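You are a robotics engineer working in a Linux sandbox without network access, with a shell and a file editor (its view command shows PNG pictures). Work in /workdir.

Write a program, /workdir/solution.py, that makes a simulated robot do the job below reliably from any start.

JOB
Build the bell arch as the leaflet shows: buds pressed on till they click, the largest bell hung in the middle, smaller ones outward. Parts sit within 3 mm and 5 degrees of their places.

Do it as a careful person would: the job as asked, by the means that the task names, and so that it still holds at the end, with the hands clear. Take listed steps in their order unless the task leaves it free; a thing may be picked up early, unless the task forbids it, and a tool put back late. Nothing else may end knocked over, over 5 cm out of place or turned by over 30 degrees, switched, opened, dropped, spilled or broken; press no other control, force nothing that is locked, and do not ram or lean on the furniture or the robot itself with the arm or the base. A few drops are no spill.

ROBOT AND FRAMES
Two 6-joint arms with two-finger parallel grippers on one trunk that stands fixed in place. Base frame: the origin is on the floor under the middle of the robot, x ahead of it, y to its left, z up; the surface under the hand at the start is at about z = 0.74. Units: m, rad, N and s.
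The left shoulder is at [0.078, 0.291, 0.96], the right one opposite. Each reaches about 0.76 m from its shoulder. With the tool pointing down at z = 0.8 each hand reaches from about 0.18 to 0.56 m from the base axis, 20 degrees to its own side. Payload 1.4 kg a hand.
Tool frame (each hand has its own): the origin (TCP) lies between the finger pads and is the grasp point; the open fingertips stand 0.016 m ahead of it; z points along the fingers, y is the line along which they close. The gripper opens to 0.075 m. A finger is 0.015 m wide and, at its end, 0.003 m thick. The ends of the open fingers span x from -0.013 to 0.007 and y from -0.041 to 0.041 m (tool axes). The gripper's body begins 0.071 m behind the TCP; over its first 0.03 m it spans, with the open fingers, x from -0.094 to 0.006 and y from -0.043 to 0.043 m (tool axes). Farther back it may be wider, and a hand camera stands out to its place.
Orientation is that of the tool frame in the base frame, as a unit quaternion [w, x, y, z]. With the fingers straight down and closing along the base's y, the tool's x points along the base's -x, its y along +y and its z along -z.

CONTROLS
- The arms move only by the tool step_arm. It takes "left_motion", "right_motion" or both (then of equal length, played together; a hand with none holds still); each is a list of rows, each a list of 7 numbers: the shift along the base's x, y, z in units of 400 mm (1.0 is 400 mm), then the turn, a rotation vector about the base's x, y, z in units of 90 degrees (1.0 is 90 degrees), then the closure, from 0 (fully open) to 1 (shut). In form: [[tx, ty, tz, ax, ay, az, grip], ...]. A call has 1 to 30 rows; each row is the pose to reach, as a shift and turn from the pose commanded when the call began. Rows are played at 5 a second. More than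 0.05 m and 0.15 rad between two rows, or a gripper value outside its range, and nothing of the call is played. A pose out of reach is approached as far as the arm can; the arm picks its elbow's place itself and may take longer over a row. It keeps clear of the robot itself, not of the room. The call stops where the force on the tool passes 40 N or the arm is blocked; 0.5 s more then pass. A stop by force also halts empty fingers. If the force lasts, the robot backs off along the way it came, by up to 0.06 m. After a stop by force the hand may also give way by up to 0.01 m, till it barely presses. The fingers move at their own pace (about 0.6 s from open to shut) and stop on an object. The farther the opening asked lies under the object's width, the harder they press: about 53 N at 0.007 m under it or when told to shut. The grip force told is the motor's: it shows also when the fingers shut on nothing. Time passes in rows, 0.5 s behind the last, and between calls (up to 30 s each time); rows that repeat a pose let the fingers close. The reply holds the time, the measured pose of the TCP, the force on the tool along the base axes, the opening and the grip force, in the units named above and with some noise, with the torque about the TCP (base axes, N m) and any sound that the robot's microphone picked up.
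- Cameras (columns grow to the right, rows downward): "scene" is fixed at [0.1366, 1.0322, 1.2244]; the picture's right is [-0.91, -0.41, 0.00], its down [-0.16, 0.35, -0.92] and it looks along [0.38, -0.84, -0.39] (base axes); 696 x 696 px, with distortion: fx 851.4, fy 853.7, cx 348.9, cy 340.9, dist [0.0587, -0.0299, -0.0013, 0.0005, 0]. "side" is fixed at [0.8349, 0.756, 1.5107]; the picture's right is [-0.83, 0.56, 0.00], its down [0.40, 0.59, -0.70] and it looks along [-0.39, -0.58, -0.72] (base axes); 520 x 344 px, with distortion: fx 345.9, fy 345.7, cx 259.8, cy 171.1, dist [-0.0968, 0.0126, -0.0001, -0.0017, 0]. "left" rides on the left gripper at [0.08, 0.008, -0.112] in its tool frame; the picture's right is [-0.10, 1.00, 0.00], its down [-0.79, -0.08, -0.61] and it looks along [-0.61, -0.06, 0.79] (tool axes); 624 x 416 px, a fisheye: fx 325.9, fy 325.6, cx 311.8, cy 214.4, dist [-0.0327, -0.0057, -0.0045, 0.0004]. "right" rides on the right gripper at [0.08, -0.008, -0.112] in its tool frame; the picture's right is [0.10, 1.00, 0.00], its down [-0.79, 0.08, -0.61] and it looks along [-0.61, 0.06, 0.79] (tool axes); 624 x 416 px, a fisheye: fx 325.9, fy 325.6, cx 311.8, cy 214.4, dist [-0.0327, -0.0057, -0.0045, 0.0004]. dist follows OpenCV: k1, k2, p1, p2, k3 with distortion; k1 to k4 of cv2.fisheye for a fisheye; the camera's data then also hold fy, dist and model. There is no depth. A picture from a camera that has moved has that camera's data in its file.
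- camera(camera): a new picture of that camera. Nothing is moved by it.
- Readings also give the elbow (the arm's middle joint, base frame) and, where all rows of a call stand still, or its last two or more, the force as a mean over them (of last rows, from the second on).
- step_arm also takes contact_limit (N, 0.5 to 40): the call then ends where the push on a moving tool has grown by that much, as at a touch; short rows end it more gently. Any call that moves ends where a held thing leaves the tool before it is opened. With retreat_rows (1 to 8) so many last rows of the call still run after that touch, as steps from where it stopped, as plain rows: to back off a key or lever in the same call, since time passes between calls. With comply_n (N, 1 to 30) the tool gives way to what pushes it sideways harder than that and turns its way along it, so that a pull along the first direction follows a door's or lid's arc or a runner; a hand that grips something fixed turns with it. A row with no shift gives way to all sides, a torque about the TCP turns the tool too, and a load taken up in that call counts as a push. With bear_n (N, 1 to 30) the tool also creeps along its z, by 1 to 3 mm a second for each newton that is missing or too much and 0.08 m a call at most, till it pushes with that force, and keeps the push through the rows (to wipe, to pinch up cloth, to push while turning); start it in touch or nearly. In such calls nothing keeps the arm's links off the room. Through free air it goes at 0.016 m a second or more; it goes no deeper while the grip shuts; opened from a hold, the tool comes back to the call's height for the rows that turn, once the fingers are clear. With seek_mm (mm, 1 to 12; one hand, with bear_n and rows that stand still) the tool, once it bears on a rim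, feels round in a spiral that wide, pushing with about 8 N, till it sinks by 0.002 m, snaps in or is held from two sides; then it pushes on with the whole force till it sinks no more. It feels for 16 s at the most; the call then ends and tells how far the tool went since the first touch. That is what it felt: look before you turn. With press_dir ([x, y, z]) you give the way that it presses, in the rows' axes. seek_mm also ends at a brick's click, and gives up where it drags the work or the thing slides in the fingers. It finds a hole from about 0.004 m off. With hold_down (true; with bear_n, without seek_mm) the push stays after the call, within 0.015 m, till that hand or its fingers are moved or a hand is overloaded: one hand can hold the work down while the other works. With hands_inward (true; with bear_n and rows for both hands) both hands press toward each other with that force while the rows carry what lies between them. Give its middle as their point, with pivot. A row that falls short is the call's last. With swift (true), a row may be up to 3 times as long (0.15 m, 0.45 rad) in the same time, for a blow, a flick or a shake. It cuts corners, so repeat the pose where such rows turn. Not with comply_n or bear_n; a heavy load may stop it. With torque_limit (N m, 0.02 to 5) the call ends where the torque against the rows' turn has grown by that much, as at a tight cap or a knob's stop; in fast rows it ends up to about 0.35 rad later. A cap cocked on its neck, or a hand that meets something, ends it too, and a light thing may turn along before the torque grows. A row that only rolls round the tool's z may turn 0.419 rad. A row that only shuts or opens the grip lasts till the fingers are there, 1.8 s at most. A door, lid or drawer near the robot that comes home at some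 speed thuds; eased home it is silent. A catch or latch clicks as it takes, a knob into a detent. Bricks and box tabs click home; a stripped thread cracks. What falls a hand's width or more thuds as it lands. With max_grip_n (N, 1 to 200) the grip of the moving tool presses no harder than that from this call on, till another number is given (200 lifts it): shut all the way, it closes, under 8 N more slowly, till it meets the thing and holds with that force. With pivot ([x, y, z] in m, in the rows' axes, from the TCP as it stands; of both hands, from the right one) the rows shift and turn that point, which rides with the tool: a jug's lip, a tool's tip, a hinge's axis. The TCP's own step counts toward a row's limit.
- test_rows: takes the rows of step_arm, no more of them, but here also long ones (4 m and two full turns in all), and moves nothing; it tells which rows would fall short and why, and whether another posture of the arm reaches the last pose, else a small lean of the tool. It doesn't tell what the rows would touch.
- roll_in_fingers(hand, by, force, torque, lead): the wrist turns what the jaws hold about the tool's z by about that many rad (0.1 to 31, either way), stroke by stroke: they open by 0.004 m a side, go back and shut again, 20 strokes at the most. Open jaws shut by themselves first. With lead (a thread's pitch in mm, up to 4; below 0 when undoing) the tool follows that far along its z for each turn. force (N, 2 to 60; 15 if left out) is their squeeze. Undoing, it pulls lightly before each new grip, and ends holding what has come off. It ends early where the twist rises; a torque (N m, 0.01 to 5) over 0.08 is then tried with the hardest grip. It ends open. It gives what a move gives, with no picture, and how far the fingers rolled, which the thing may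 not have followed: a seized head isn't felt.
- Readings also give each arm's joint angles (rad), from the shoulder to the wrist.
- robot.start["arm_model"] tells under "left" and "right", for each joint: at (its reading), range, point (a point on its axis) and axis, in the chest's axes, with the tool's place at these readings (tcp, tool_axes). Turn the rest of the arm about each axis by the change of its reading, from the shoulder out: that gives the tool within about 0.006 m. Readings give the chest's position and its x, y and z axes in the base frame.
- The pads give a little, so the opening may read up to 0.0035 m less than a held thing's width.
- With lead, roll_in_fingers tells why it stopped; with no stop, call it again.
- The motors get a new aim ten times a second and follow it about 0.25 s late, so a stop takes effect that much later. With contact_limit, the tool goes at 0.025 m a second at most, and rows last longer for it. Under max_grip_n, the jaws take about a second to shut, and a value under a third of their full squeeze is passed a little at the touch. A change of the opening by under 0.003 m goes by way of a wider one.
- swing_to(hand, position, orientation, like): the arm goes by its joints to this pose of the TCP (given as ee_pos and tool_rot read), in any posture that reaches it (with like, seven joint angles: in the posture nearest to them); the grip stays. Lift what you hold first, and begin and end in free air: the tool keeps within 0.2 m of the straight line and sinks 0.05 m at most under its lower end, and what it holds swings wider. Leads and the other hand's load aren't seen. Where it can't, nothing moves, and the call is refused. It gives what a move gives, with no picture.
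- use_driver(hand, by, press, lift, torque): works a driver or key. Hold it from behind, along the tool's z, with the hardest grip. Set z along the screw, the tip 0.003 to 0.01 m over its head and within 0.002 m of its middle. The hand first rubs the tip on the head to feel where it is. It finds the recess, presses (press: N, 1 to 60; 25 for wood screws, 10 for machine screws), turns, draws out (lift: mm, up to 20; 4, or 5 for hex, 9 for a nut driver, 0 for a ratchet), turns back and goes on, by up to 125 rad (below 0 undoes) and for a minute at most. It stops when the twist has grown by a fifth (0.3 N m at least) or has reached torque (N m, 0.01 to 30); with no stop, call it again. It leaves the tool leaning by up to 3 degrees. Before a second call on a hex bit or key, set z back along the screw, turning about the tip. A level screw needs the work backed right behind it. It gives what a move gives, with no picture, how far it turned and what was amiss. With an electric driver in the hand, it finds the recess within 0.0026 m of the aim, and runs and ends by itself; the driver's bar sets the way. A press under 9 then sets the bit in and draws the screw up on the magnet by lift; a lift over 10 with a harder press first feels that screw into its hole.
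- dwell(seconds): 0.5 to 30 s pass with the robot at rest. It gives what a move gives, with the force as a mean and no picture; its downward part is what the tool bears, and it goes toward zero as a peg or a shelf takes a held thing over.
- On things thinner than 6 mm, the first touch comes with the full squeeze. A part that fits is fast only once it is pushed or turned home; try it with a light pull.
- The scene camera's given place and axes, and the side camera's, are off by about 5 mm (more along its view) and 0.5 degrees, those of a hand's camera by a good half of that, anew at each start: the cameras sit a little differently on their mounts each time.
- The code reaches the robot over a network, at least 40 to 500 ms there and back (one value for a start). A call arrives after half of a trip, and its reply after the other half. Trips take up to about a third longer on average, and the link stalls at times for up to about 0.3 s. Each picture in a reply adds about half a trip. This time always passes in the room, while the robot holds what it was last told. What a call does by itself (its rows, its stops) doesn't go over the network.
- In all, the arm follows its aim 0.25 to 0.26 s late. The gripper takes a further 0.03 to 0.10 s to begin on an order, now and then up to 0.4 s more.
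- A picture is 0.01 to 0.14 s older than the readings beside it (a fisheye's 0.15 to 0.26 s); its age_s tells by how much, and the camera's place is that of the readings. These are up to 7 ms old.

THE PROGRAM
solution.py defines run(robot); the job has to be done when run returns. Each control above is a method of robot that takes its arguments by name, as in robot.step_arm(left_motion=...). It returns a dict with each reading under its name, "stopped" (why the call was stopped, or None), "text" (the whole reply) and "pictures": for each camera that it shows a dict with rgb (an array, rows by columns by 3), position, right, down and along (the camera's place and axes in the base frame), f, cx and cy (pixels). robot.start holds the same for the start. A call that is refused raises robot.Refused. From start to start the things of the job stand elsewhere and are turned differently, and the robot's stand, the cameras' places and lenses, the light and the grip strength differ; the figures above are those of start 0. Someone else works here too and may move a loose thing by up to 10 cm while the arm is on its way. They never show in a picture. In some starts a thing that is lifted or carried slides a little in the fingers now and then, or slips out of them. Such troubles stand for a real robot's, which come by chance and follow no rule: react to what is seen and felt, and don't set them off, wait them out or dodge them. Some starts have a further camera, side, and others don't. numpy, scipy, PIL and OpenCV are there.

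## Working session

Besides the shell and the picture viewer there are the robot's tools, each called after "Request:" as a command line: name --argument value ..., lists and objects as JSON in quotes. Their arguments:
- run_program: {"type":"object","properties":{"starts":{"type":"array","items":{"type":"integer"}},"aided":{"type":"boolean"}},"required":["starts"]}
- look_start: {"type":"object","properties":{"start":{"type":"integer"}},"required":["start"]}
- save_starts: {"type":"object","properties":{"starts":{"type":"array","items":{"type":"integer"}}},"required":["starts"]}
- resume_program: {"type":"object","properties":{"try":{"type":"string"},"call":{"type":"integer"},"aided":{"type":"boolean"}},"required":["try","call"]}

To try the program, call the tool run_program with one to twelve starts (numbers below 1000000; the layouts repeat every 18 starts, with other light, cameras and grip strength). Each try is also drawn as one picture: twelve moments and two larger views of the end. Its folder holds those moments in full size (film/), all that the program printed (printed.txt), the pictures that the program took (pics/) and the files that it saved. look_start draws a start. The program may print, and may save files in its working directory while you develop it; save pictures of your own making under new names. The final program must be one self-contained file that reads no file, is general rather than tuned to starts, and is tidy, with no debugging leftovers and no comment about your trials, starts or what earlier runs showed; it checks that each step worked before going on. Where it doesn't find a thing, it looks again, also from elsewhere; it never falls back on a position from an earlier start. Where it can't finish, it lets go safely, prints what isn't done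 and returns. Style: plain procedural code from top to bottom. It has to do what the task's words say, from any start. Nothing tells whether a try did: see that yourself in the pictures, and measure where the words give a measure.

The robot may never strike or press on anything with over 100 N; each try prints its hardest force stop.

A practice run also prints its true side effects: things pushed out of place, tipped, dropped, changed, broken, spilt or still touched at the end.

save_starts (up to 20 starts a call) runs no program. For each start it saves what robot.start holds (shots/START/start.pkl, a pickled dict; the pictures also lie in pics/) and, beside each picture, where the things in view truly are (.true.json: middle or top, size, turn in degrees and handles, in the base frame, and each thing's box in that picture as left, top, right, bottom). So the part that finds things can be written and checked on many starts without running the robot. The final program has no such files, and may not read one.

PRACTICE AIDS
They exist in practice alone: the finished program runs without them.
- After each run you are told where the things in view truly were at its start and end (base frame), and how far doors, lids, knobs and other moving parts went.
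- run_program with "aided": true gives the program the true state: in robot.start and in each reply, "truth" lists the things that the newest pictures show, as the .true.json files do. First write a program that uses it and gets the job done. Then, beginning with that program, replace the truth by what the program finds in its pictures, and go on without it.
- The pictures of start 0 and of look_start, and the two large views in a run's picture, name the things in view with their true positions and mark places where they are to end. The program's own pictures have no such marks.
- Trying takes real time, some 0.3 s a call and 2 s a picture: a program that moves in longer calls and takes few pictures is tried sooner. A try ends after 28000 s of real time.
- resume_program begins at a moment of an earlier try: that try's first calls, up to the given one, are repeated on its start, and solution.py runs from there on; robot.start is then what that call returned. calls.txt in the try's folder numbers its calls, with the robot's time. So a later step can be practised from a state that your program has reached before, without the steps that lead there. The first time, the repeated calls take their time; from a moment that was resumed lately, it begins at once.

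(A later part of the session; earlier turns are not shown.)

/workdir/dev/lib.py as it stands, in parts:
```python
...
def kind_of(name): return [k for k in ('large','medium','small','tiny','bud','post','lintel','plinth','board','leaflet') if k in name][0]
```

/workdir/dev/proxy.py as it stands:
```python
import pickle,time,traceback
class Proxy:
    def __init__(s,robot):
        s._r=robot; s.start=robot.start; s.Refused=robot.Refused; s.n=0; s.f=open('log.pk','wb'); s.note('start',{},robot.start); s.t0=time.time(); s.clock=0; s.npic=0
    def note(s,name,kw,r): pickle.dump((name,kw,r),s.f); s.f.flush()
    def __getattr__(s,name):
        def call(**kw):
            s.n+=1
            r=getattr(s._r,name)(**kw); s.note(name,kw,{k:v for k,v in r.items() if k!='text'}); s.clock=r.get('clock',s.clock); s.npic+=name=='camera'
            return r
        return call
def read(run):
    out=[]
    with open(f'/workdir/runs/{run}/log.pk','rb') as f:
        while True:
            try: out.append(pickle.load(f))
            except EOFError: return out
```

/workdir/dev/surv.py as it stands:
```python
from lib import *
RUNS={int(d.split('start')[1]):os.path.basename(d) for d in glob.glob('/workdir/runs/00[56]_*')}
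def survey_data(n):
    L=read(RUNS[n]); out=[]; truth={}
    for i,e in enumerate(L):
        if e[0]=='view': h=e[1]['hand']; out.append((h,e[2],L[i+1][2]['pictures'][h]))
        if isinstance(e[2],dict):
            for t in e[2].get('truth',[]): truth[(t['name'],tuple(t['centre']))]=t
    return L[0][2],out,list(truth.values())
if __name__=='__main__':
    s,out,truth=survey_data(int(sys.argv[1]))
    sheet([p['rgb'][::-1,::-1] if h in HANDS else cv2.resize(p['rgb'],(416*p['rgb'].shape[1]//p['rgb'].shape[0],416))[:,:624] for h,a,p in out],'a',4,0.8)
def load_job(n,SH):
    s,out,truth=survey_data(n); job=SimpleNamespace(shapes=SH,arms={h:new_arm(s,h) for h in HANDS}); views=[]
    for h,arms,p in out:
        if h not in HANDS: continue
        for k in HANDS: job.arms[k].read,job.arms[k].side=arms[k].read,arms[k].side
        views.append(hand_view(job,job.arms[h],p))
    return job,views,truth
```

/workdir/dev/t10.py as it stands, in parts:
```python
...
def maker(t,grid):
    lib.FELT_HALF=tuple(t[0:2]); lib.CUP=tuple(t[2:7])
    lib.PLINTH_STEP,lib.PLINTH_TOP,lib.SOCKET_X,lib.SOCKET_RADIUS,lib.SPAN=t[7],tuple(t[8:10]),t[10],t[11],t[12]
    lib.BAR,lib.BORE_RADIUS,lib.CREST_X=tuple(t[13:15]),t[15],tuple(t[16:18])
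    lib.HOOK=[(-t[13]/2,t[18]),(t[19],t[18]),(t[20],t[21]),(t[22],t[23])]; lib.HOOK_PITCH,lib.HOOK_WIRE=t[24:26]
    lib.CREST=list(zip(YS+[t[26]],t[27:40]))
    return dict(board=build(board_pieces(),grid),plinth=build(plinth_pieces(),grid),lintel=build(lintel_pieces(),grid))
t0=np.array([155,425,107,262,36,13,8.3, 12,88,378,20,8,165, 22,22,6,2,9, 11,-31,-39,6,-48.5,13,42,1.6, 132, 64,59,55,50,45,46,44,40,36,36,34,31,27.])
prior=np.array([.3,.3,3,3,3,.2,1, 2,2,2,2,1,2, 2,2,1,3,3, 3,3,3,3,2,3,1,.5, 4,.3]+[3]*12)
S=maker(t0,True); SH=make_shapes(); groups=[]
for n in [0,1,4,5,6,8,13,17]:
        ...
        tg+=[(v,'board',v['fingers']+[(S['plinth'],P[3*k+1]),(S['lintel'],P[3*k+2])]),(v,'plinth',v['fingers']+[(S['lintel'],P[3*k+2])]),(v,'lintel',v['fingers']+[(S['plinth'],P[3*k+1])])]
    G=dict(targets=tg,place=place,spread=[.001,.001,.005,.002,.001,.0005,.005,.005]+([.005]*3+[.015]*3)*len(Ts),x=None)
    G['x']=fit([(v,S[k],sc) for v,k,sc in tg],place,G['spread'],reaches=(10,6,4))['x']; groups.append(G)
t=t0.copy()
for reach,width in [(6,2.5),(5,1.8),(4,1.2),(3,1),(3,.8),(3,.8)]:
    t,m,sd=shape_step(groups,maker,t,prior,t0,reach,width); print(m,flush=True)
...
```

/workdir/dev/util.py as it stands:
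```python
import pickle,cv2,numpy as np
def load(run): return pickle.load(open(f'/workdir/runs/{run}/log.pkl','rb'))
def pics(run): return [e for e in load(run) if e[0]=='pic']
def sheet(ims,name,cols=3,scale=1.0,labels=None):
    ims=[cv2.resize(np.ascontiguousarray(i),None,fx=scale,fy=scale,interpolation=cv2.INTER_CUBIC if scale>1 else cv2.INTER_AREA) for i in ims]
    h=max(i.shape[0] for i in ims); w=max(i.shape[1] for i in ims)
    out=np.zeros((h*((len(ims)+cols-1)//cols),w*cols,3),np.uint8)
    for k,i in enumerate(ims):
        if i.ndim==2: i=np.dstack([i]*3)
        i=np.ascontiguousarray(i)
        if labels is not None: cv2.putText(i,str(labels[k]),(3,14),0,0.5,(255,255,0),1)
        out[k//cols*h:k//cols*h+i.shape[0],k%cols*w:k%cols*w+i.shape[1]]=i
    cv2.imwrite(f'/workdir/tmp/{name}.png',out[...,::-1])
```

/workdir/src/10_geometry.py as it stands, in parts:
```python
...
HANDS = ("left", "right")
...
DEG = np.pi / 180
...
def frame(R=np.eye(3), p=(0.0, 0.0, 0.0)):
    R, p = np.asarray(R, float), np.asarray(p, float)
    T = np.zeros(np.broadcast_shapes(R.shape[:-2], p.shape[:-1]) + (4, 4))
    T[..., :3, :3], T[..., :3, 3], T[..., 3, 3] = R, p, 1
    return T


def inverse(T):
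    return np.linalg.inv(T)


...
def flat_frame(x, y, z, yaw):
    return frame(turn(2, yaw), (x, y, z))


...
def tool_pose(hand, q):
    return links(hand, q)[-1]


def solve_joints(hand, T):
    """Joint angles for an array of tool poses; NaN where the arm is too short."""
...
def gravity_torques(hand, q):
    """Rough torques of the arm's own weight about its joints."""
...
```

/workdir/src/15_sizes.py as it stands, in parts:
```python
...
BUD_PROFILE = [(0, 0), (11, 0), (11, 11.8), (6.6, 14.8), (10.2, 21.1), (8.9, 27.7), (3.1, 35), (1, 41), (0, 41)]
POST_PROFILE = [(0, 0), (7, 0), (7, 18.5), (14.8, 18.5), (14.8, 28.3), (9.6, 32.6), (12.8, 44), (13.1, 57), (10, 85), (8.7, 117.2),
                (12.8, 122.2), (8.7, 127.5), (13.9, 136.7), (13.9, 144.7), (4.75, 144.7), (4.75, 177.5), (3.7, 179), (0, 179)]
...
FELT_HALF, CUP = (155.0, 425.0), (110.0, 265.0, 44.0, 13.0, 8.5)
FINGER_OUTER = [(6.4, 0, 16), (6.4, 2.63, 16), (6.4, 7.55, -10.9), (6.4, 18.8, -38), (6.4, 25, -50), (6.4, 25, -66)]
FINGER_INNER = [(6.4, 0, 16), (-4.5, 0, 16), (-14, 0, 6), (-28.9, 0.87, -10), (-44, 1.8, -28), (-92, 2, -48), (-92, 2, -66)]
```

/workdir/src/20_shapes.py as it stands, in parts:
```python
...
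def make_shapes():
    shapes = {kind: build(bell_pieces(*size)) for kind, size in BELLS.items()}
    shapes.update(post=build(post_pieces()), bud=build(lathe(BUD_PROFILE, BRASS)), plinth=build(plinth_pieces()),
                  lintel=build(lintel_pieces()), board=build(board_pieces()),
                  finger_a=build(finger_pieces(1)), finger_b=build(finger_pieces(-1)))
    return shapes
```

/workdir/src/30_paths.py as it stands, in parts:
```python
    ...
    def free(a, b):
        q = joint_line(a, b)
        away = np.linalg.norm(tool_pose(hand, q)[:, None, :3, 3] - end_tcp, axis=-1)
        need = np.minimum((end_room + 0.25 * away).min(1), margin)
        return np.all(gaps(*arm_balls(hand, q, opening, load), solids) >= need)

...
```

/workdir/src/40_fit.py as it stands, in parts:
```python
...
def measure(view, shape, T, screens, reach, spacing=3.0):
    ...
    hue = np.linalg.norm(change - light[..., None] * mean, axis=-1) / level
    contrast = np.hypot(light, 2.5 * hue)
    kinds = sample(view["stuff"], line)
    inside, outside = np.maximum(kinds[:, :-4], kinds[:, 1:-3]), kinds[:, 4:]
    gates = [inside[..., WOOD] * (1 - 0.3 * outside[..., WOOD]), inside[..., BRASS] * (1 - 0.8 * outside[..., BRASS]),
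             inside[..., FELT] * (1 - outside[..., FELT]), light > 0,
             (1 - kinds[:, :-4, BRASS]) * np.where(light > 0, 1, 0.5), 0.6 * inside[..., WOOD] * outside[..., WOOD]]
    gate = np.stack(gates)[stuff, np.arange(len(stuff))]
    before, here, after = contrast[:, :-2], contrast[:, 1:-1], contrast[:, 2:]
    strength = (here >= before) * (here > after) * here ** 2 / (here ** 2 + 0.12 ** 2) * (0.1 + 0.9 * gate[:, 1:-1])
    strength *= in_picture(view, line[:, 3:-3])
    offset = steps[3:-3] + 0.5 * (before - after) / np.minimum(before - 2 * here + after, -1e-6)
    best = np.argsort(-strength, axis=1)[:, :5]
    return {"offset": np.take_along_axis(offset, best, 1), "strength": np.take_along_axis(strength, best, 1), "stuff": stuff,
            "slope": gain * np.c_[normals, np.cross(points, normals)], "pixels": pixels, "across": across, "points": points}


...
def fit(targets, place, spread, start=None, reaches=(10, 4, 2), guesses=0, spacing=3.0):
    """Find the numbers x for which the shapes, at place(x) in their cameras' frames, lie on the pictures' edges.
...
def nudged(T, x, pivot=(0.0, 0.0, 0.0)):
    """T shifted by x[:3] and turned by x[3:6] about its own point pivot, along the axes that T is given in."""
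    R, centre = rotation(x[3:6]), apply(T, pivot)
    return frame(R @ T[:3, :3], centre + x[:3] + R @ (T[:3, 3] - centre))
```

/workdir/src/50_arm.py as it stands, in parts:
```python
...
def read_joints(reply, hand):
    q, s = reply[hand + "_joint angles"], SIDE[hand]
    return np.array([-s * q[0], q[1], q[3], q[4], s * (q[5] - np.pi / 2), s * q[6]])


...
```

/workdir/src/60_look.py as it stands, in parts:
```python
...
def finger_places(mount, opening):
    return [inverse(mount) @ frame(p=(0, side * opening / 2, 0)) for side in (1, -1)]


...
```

View /workdir/tmp/a.png

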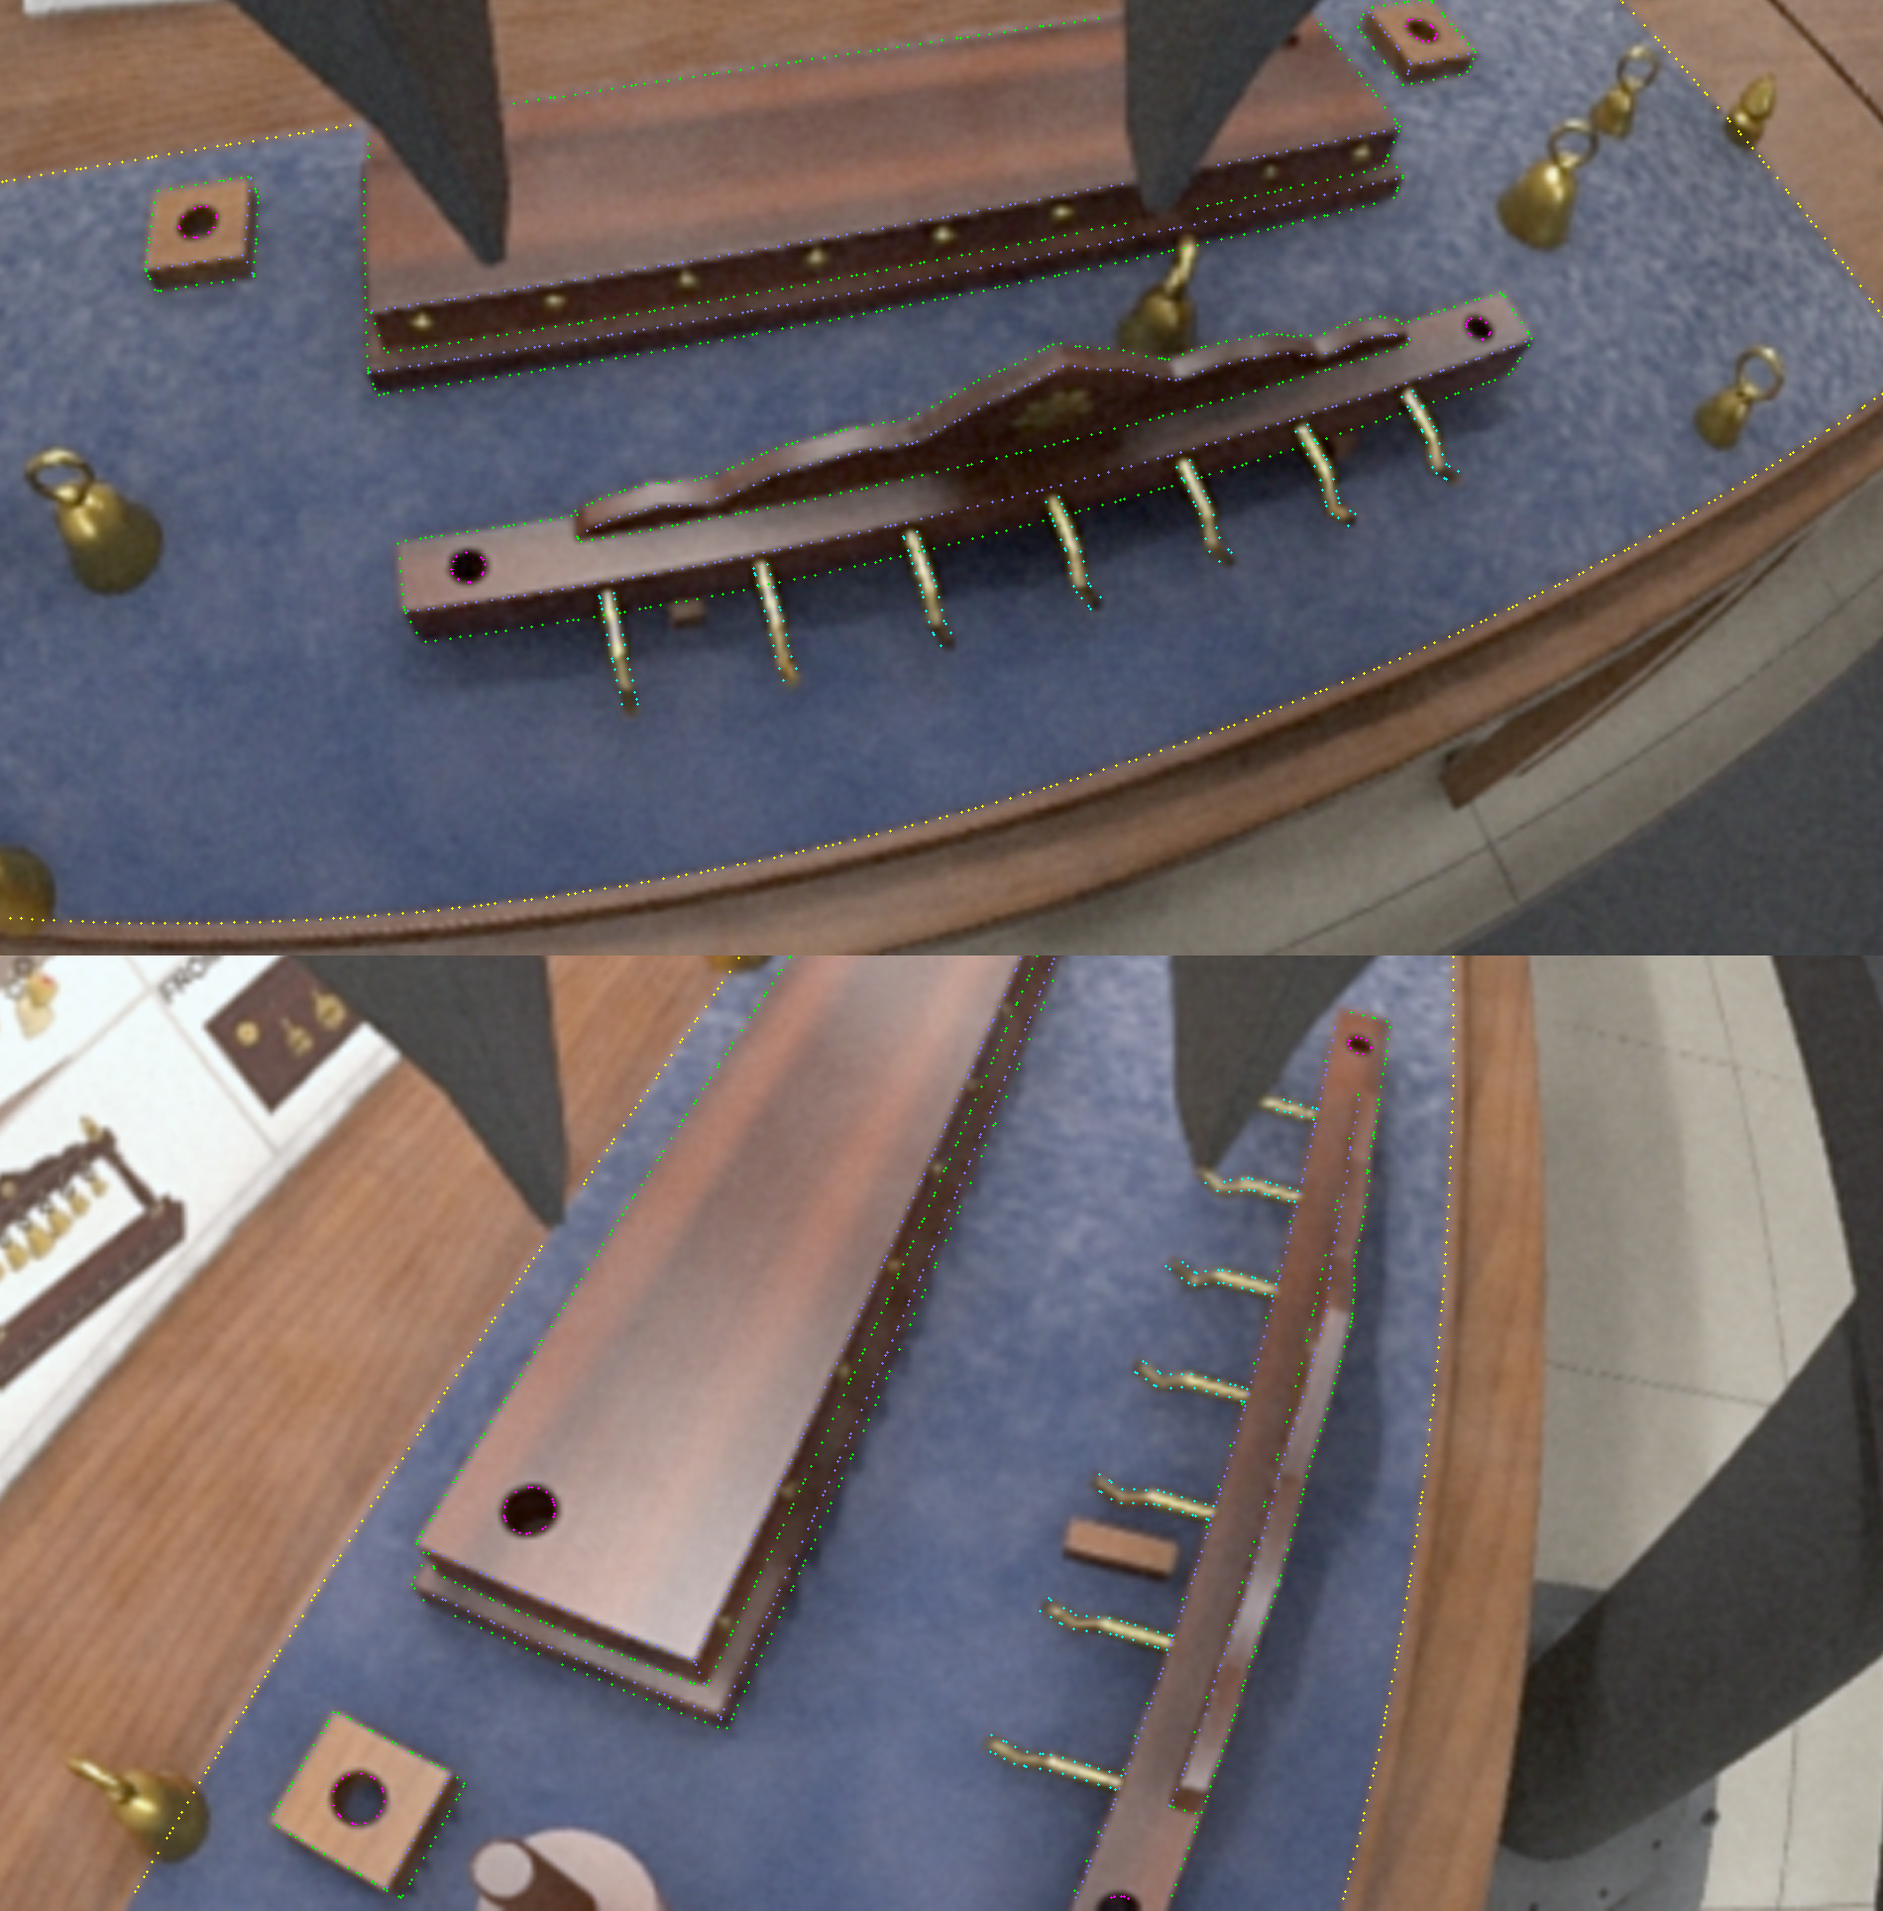

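```bash
cd /workdir; python - <<'EOF'
s=open('src/40_fit.py').read()
s=s.replace('''    before, here, after = contrast[:, :-2], contrast[:, 1:-1], contrast[:, 2:]
    strength = (here >= before) * (here > after) * here ** 2 / (here ** 2 + 0.12 ** 2) * (0.1 + 0.9 * gate[:, 1:-1])
''','''    before, here, after = ((contrast * level)[:, k:k + len(steps) - 6] for k in range(3))
    strength = (here >= before) * (here > after) * (contrast ** 2 / (contrast ** 2 + 0.12 ** 2) * (0.1 + 0.9 * gate))[:, 1:-1]
''')
open('src/40_fit.py','w').write(s)
s=open('dev/t10.py').read()
a=s.index('t0=np.array'); b=s.index('S=maker(t0')
s=s[:a]+'''t0=np.array([155,425,100,260,40,13,8.0, 13,86,376,18,7.6,165, 22,22,5.2,2.5,10, 15,-29,-38.5,9.7,-48,15.5,43,2, 134, 64,58.3,54.2,47.5,41.5,43.3,42.6,41,35.2,31.7,34.7,32,26.])
prior=np.array([.1,.1,1,1,1,.2,1, 1,1,1,1,1,1, 1,1,1,1,1, 1,1,1,1,.5,1,1,.5, 2,.3]+[1]*12)
'''+s[b:]
s=s.replace(".002,.001,.0005,.005,.005]",".002,.001,.00003,.005,.005]").replace("[(6,2.5),(5,1.8),(4,1.2),(3,1),(3,.8),(3,.8)]","[(3,1),(3,.8),(3,.8)]")
open('dev/t10.py','w').write(s)
EOF
cd dev; (python t10.py > ../tmp/o1.txt &) ; python t3.py | head -4 | tail -1;  python t5.py | head -5; python t6.py | head -2; sleep 5; cat ../tmp/o1.txt
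```

```text
0.7932461570806644 [  6.42   2.5    7.5   -9.    20.    -4.61 -13.77 -27.     0.   -45.     1.  ] [0.45 1.   2.   3.   3.   0.49 0.5  5.   1.   8.   2.  ]
0.625
[18.27 16.   14.37 12.91 10.11  6.13 23.62  3.74  9.49  1.79 21.56 61.03 18.07 55.21 15.02 49.93 12.   44.87]
[0.14 0.09 0.06 0.04 0.07 0.17 0.06 0.04 0.02 0.01 0.04 0.09 0.04 0.09 0.04 0.09 0.04 0.08]
0.742
[11.77  6.59 14.71 10.24 21.05  8.89 27.65  3.09 34.95  0.98]
0.679
[  7.22  19.04  14.93  28.43   9.67  32.53  12.96  13.19  10.1    8.87 116.94  12.95 121.99   8.94 127.37  14.04 136.36 144.66   4.91   3.71  19.43  27.7 ]
0.6838988052272252
0.6983708974200729
```

```bash
sleep 20; cat /workdir/tmp/o1.txt
```

```text
0.6838988052272252
0.6983708974200729
0.6985501528107951
[154.55 425.84 100.8  261.1   39.9   12.53   8.14  13.    85.82 377.02  18.03   7.78 165.64  21.97  21.96   5.07   2.48  10.04  14.51 -28.94 -38.57   9.29 -48.05  15.1
  43.15   2.02 134.31  63.5   58.34  54.1   47.54  41.43  43.33  42.59  41.07  35.15  31.63  34.68  31.84  25.86]
[0.04 0.07 0.06 0.05 0.06 0.07 0.06 0.05 0.04 0.09 0.07 0.05 0.06 0.04 0.06 0.05 0.03 0.04 0.08 0.25 0.17 0.12 0.48 0.34 0.01 0.02 0.13 0.21 0.23 0.23 0.23 0.22 0.24
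 0.25 0.23 0.22 0.25 0.25 0.24 0.34]
[[  0.34   0.01  -0.67   0.53   0.07   0.02 -11.37  -0.12]
 [  0.07  -0.34  -0.21  -0.02  -0.48  -0.01  -0.91  -1.15]
 [  0.49  -0.29  -0.14  -0.24   0.36   0.     3.88  -5.37]
 [  0.66  -0.21  -0.6   -0.81   0.17   0.02   1.76   3.64]
 [  0.53  -0.3   -0.07   0.42   0.57   0.02  -3.25  -0.03]
 [  0.56   0.34  -0.08  -0.52   0.04   0.    -3.95   0.52]
 [  0.43  -0.13   0.05  -0.5    0.04   0.02  -8.82   0.29]
 [  0.68   1.08  -0.03   0.68   0.36   0.01  -7.44   0.2 ]]
```

```bash
cd /workdir; python - <<'EOF'
s=open('src/15_sizes.py').read()
a=s.index('POST_PROFILE'); b=s.index('FINGER_OUTER')
s=s[:a]+'''POST_PROFILE = [(0, 0), (7.1, 0), (7.1, 19), (14.9, 19), (14.9, 28.4), (9.7, 32.5), (12.9, 44), (13.1, 57), (10.1, 85), (8.8, 117),
                (12.9, 122), (8.9, 127.4), (14, 136.4), (14, 144.7), (4.9, 144.7), (4.9, 177.5), (3.7, 179), (0, 179)]
POST_BAND = (19.3, 27.6)
PLINTH_STEP, PLINTH_TOP, SOCKET_X, SOCKET_RADIUS, SPAN = 13.0, (85.8, 376.0), 18.0, 7.8, 165.0
BAR, BORE_RADIUS, CREST_X = (22.0, 22.0), 5.2, (2.5, 10.0)
CREST = [(0, 63.6), (10, 58.3), (20, 54.1), (30, 47.5), (40, 41.4), (52, 43.3), (64, 42.6), (76, 41), (88, 35.1), (100, 31.6),
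         (112, 34.7), (124, 31.8), (134, 25.9)]
HOOK, HOOK_PITCH, HOOK_WIRE = [(-11, 14.5), (-29, 14.5), (-38.5, 9.3), (-48, 15)], 43.0, 2.0
TABLE_TOP, FELT_TOP = 0.74, 0.758
FELT_HALF, CUP = (154.5, 424.7), (100.3, 260.2, 40.0, 12.6, 8.1)
'''+s[b:]
open('src/15_sizes.py','w').write(s)
EOF
cd dev; cat > t11.py <<'EOF'
from surv import *
SH=S=make_shapes(); cal=pickle.load(open('../tmp/cal.pkl','rb')); res={}
for n in sorted(RUNS):
    if n in (7,11): continue
    job,views,truth=load_job(n,SH); arms,B,Ts=cal[n]; tr={kind_of(t['name']):t for t in truth}
    def tf(t,z): return flat_frame(*t['centre'][:2],z,(t['yaw']+90)*DEG)
    B0=tf(tr['board'],.758); P0=tf(tr['plinth'],.758); L0=tf(tr['lintel'],tr['lintel']['foot_top_z'][0])@frame(p=(0.0195,0,0))
    Ts=[B0@inverse(B)@T for T in Ts]
    for v in views: v['fingers']=[(s,T) for (s,_),T in zip(v['fingers'],finger_places(arms[v['hand']].mount,.075))]
    def place(x):
        O=[B0,nudged(P0,np.r_[x[0:2],0,0,0,x[2]]),nudged(L0,np.r_[x[3:6],0,x[6:8]])]
        return [C@o for k,T in enumerate(Ts) for C in [inverse(nudged(T,x[8+6*k:14+6*k]))] for o in O]
    P=place(np.zeros(8+6*len(Ts))); tg=[]
    for k,v in enumerate(views):
        tg+=[(v,S['board'],v['fingers']+[(S['plinth'],P[3*k+1]),(S['lintel'],P[3*k+2])]),(v,S['plinth'],v['fingers']+[(S['lintel'],P[3*k+2])]),(v,S['lintel'],v['fingers']+[(S['plinth'],P[3*k+1])])]
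    r=fit(tg,place,[.001,.001,.005,.002,.001,.0001,.005,.005]+([.01]*3+[.03]*3)*len(Ts),reaches=(10,5,3),spacing=4)
    x=r['x']; res[n]=[(v['hand'],v['read'],v['side'],nudged(T,x[8+6*k:14+6*k]),r['doubt'][8+6*k:14+6*k],arms[v['hand']].mount) for k,(v,T) in enumerate(zip(views,Ts))]
    print(n,round(r['match'],2),end='; ')
pickle.dump(res,open('../tmp/free.pkl','wb'))
print(np.array([e[4] for e in res[0]])*1000)
EOF
time python t11.py
cat > t12.py <<'EOF'
from lib import *
from scipy.optimize import least_squares
res=pickle.load(open('../tmp/free.pkl','rb'))
for n in (0,6,12):
  for h,read,side,T,d,M in res[n]:
    if d[:3].max()<0.002: print(n,h[0],read/DEG,side,(solve_joints(h,T@inverse(M))-read)/DEG,gravity_torques(h,read)[1:5])
EOF
python t12.py
```

```text
0 0.68; 1 0.69; 2 0.72; 3 0.69; 4 0.74; 5 0.67; 6 0.72; 8 0.74; 12 0.67; 13 0.69; 14 0.61; 16 0.74; 17 0.69; [[ 0.35  0.36  0.32  0.65  1.06  0.41]
 [ 0.46  0.38  0.27  0.87  1.26  0.48]
 [ 0.5   0.45  0.49  0.8   1.75  0.77]
 [ 0.8   0.82  0.47  2.11  1.93  1.4 ]
 [ 0.57  0.28  0.39  0.7   1.39  0.62]
 [ 0.45  0.72  0.57  1.4   1.42  0.89]
 [ 0.39  0.37  0.35  0.66  1.11  0.45]
 [ 0.41  0.33  0.39  0.66  1.21  0.44]
 [ 0.6   0.28  0.31  0.75  1.44  0.59]
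 [ 0.65  0.38  0.78  0.96  2.14  0.93]
 [ 7.74  5.17  9.01 11.74 17.46  5.17]
 [ 1.41  0.46  0.98  1.76  2.47  1.37]
 [ 0.96  0.78  1.62  2.41  2.34  1.2 ]
 [ 0.58  0.77  0.73  1.77  1.55  0.88]]
0 l [-23.89   0.69  98.09  79.98   0.18   7.91] [-0.59 -1.    1.    1.    0.56 -1.  ] [ 0.67  2.52 -2.7   2.99 -0.59 -3.17] [ 5.19  5.09  0.03 -0.  ]
0 l [ -6.7   27.9   64.23  81.82  -7.09 -58.79] [ 1.    1.   -1.    0.23 -1.   -1.  ] [-0.01  3.7  -6.13  5.42 -0.6  -2.48] [8.96 5.14 0.17 0.08]
0 l [ 11.     0.92 102.39  42.4   -5.89  -8.82] [ 1.   -1.    1.   -1.    0.39  1.  ] [-0.43  2.31 -2.14  3.13 -1.14 -2.17] [6.11 5.98 0.9  0.05]
0 l [25.21 21.89 72.48 77.12  8.89 50.71] [ 1.  1. -1.  1.  1.  1.] [-0.76  2.73 -4.07  4.6  -1.66 -1.91] [ 8.28  5.24  0.24 -0.1 ]
0 l [ 36.78  25.38  67.78  80.79  -9.5  -66.98] [ 1.  1. -1.  1. -1. -1.] [-0.77  3.13 -4.44  4.73 -1.67 -1.68] [8.65 5.15 0.17 0.11]
0 l [ 55.81  17.82  80.79  79.81  -0.27 -29.91] [ 1. -1.  1. -1.  1.  1.] [-1.38  2.29 -2.51  4.03 -2.14 -1.26] [7.59 5.1  0.04 0.  ]
0 l [ 29.62   3.72  93.68  79.93   0.18 -18.51] [-1.   -1.    1.   -0.53  0.56  1.  ] [-0.58  2.49 -2.67  3.46 -1.77 -1.83] [ 5.65  5.12  0.07 -0.  ]
0 r [ 43.72  17.02  82.1   80.27  -0.3  -27.62] [ 1.   -1.    1.   -0.06 -0.95  1.  ] [-0.75  0.72 -1.13  1.47  0.26 -0.93] [7.46 5.07 0.02 0.  ]
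0 r [34.21 26.3  65.37 76.09  8.98 41.02] [-1.  1. -1. -1.  1.  1.] [-0.55  0.46 -1.1   1.79  0.37 -0.68] [ 8.91  5.3   0.34 -0.1 ]
0 r [ 22.8    7.68  94.82  45.61  -6.6  -11.52] [-1. -1.  1. -1. -1. -1.] [-0.36  0.02 -0.27  1.21  0.66 -0.44] [7.01 5.92 0.85 0.06]
0 r [-12.32  25.73  67.72  81.99   7.9   67.49] [-1.   -1.    1.    0.91  1.    1.  ] [-0.6   1.06 -2.62  2.27  1.19 -0.72] [ 8.66  5.12  0.13 -0.09]
0 r [-22.69  -1.32  99.92  78.9   -0.3   17.48] [-1. -1.  1. -1. -1. -1.] [-0.6   0.37 -1.09  1.37  1.55 -0.65] [4.93 5.12 0.07 0.  ]
0 r [ 11.    -0.97  99.92  80.39  -0.41 -22.69] [ 1.  1.  1.  1. -1. -1.] [-0.88  0.22 -0.84  0.97  0.91 -0.55] [4.93 5.07 0.02 0.  ]
6 l [-23.49   0.92  97.4   80.39  -0.68   9.63] [-1. -1. -1.  1. -1.  1.] [-1.42 -7.58  5.78 -7.05 -0.23  4.76] [5.22 5.09 0.04 0.01]
6 l [ -7.1   27.27  65.2   82.62  -7.49 -58.5 ] [ 1.  1. -1.  1. -1. -1.] [  0.19  -9.04  11.36 -10.68  -0.43   3.29] [8.85 5.11 0.14 0.08]
6 l [ 36.9   25.5   67.38  81.07 -10.19 -66.92] [ 1.  1. -1.  1. -1. -1.] [ 3.81 -4.75  5.54 -8.01 -1.8  -0.22] [8.66 5.15 0.17 0.11]
6 l [ 55.69  17.59  81.07  79.81   0.13 -30.02] [ 1. -1.  1. -1.  1.  1.] [ 5.11 -2.16  1.67 -7.39 -2.02 -1.88] [ 7.56  5.1   0.04 -0.  ]
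6 l [ 30.19   3.72  93.68  79.13   0.53 -18.28] [-1. -1.  1. -1.  1.  1.] [ 5.24 -5.26  4.07 -7.27 -2.15 -1.76] [ 5.67  5.14  0.1  -0.01]
6 r [ 44.18  15.99  82.28  80.27  -0.53 -29.91] [ 1.  1. -1.  1. -1. -1.] [ 0.56 -0.29 -0.47  0.23  0.35 -0.26] [7.34 5.09 0.04 0.01]
6 r [34.21 27.62 64.11 76.49  8.53 40.68] [-1.  1. -1. -1.  1.  1.] [ 0.38 -0.86  0.45 -0.09 -0.11 -0.1 ] [ 9.07  5.29  0.33 -0.09]
6 r [ 22.57   7.62  95.    45.72  -6.72 -11.52] [-1. -1.  1. -1. -1. -1.] [ 0.57 -1.29  0.66  0.32  0.02  0.43] [7.   5.91 0.84 0.06]
6 r [ 11.    25.38  66.92  81.47 -12.79 -72.02] [-1.  1. -1.  1. -1. -1.] [ 0.34 -1.99  1.88 -0.57  0.53  0.51] [8.64 5.14 0.17 0.14]
6 r [-12.32  25.73  68.3   81.88   7.9   67.49] [-1.   -1.    1.    0.53  1.    1.  ] [-0.28 -1.65  1.3  -0.29  0.35  0.52] [ 8.66  5.11  0.11 -0.09]
6 r [-23.2   -1.49  99.41  79.41  -0.7   17.7 ] [-1. -1.  1. -1. -1. -1.] [-0.49 -1.4   0.43  0.41  0.82  1.16] [4.91 5.12 0.07 0.01]
6 r [ 11.29  -0.4   99.29  80.9    0.62 -22.69] [ 1.  1. -1.  1.  1. -1.] [ 0.24 -1.28  0.26  0.12  0.14  0.2 ] [ 5.    5.06  0.01 -0.01]
12 l [-24.01   0.97  97.98  80.27  -0.5    9.91] [-1. -1.  1.  1. -1.  1.] [ 1.98  2.6  -2.41  3.18 -1.4  -2.6 ] [5.22 5.08 0.02 0.01]
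12 l [ -6.42  28.07  63.31  82.22  -8.12 -58.9 ] [ 1.  1. -1.  1. -1. -1.] [ 0.57  3.75 -5.97  5.61 -1.43 -1.28] [8.97 5.13 0.18 0.09]
12 l [ 10.89   1.09 102.62  42.4   -5.37  -8.48] [ 1. -1.  1. -1.  1.  1.] [-0.04  2.54 -2.35  3.32 -1.76 -0.92] [6.12 5.97 0.9  0.05]
12 l [25.32 21.6  72.82 76.6   8.89 50.48] [ 1.  1. -1.  1.  1.  1.] [-0.36  3.16 -4.65  5.04 -2.07 -0.55] [ 8.26  5.26  0.25 -0.1 ]
12 l [ 36.73  25.38  67.49  81.42  -9.73 -66.92] [ 1.  1. -1.  1. -1. -1.] [-0.63  3.36 -4.99  5.02 -1.91 -0.06] [8.64 5.14 0.16 0.11]
12 l [ 55.29  17.88  80.39  80.1    0.18 -29.68] [ 1.   -1.    1.   -0.99  1.    1.  ] [-1.34  2.52 -3.07  4.34 -2.24  0.42] [ 7.6   5.1   0.05 -0.  ]
12 l [ 30.02   3.72  94.31  79.7    0.58 -18.62] [-1. -1.  1. -1.  1.  1.] [-0.36  2.66 -2.94  3.6  -2.08 -0.16] [ 5.64  5.11  0.06 -0.01]
12 r [ 44.12  16.9   81.02  81.02   0.68 -29.79] [ 1.  1. -1.  1.  1. -1.] [ 3.37 -3.62  3.55 -5.29 -1.28 -2.5 ] [ 7.45  5.08  0.03 -0.01]
12 r [33.92 26.81 65.6  75.57  8.93 40.91] [-1.  1. -1. -1.  1.  1.] [ 2.61 -5.73  7.19 -7.38 -1.63 -1.31] [ 8.99  5.31  0.33 -0.1 ]
12 r [ 22.8    7.39  95.23  45.32  -7.   -11.92] [-1. -1.  1. -1. -1. -1.] [ 2.33 -5.47  4.86 -4.89 -1.77 -0.44] [6.97 5.92 0.85 0.07]
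12 r [-12.61  26.01  67.21  82.1    8.12  67.78] [-1.  1. -1.  1.  1.  1.] [-0.77 -6.85  8.14 -7.44 -0.06  1.84] [ 8.7   5.12  0.13 -0.09]
12 r [-22.8   -1.38  99.81  78.9   -0.53  17.07] [-1. -1.  1. -1. -1. -1.] [-2.06 -5.32  2.79 -3.9   0.24  3.15] [4.93 5.13 0.07 0.01]
12 r [ 11.17  -1.32  99.29  80.62   0.91 -22.52] [ 1. -1. -1.  1.  1. -1.] [ 1.33 -5.34  3.44 -4.06 -0.9  -0.46] [ 4.9   5.09  0.04 -0.01]
real	0m16.624s
user	0m16.178s
sys	0m0.406s
```

```bash
cd /workdir/dev; cat > t13.py <<'EOF'
from lib import *
cal=pickle.load(open('../tmp/cal.pkl','rb'))
for n in range(18):
    s=pickle.load(open(f'../shots/{n}/start.pkl','rb'))
    print(n,*[(tool_pose(h,read_joints(s,h))[:3,3]-s[h+'_ee_pos'])*1000 for h in HANDS],s['chest position'],*([cal[n][0][h].mount[:3,3]*1000 for h in HANDS] if n in cal else []))
print(s['arm_model']['left']); print(s.keys())
EOF
python t13.py
```

```text
0 [ 0.3  -0.03  0.25] [ 0.2  -0.25  0.33] [-0.0001, 0.0, 0.9601] [  83.44   10.61 -110.69] [  80.76   -8.17 -113.14]
1 [ 0.19  0.07 -0.1 ] [ 0.1  -0.22  0.14] [-0.0, -0.0001, 0.9599] [  79.31    7.72 -108.89] [  79.32   -7.42 -112.25]
2 [ 0.51 -0.33  0.41] [-0.17 -0.46 -0.17] [0.0001, 0.0001, 0.9601] [  82.87    9.47 -113.99] [  74.41   -8.17 -106.94]
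3 [0.27 0.31 0.08] [-0.18  0.12 -0.08] [-0.0, -0.0002, 0.9598] [  83.03    7.8  -115.06] [  76.     -9.99 -107.64]
4 [ 0.6   0.14 -0.12] [-0.24 -0.22 -0.19] [-0.0003, -0.0, 0.9599] [  79.02    8.53 -114.84] [  78.05   -6.76 -109.27]
5 [-0.23  0.07  0.06] [-0.19  0.38 -0.23] [0.0, 0.0001, 0.96] [  83.7    11.67 -111.38] [  81.32   -6.19 -113.19]
6 [ 0.24 -0.15 -0.23] [-0.06 -0.02 -0.26] [-0.0, -0.0001, 0.96] [  82.82    5.85 -109.19] [  79.45   -7.45 -109.96]
7 [ 0.12  0.01 -0.04] [-0.2   0.19  0.39] [-0.0001, 0.0001, 0.9599] [  77.01    7.08 -111.3 ] [  82.12   -7.33 -110.37]
8 [ 0.58  0.22 -0.14] [ 0.42 -0.13 -0.19] [-0.0, 0.0002, 0.96] [  80.27    6.35 -111.24] [  80.78   -7.81 -111.82]
9 [ 0.51  0.32 -0.02] [ 0.31 -0.16 -0.27] [0.0001, 0.0, 0.96]
10 [ 0.31 -0.08  0.27] [-0.1   0.07  0.02] [-0.0, 0.0002, 0.9602]
11 [-0.2   0.02  0.31] [0.03 0.03 0.01] [-0.0001, -0.0, 0.96] [  85.82    7.07 -115.11] [  73.49   -7.89 -106.42]
12 [ 0.18 -0.25  0.06] [ 0.06 -0.11 -0.16] [-0.0003, -0.0001, 0.9602] [  78.11    8.19 -109.8 ] [  84.34   -6.27 -113.68]
13 [ 0.24 -0.24  0.48] [-0.22  0.29  0.  ] [0.0001, 0.0001, 0.9599] [  78.04    9.63 -110.36] [  78.62   -7.44 -109.6 ]
14 [0.04 0.01 0.39] [ 0.18 -0.12  0.28] [0.0001, 0.0001, 0.9601] [  81.31    7.77 -113.52] [  78.04   -7.8  -108.83]
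15 [0.05 0.1  0.1 ] [ 0.59 -0.39  0.09] [0.0, -0.0001, 0.9601]
16 [-0.22  0.35 -0.52] [0.26 0.16 0.12] [-0.0, 0.0001, 0.9601] [  84.34    8.83 -112.96] [  79.91   -6.31 -113.27]
17 [-0.14 -0.11 -0.07] [-0.09  0.15 -0.25] [0.0001, 0.0, 0.96] [  78.11    6.6  -110.9 ] [  77.52   -6.51 -112.98]
{'at': [-0.6463, 0.07941, 0.0, 1.61757, 1.44426, 1.5776, -0.63478], 'range': [[-2.58309, 3.01942], [-1.53589, 2.05949], [0.0, 0.0], [0.03491, 3.05433], [-1.53589, 1.53589], [0.03491, 3.10669], [-2.05949, 2.05949]], 'point': [[0.06, 0.3, -0.0409], [0.076, 0.312, 0.0], [0.076, 0.312, 0.0], [0.0927, 0.3246, 0.2632], [0.2928, 0.4756, 0.2918], [0.3243, 0.4994, 0.2179], [0.2926, 0.4758, 0.1825]], 'axis': [[0.0, 0.0, -1.0], [-0.6023, 0.7983, 0.0], [0.0, 0.0, 0.0], [-0.6023, 0.7983, 0.0], [-0.6023, 0.7983, 0.0], [0.7983, 0.6023, 0.0002], [0.0039, -0.0056, 1.0]], 'slides': [False, False, False, False, False, False, False], 'tcp': [0.2481, 0.476, 0.0517], 'tool_axes': [[-0.9999, -0.0116, 0.0039], [-0.0115, 0.9999, 0.0057], [-0.0039, 0.0056, -1.0]]}
dict_keys(['stopped', 'text', 'clock', 'left_ee_pos', 'left_tool_rot', 'left_ft_force', 'left_torque', 'left_gripper_width', 'left_gripper_force', 'left_joint angles', 'left_elbow', 'right_ee_pos', 'right_tool_rot', 'right_ft_force', 'right_torque', 'right_gripper_width', 'right_gripper_force', 'right_joint angles', 'right_elbow', 'chest position', 'chest axes', 'pictures', 'arm_model'])
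```

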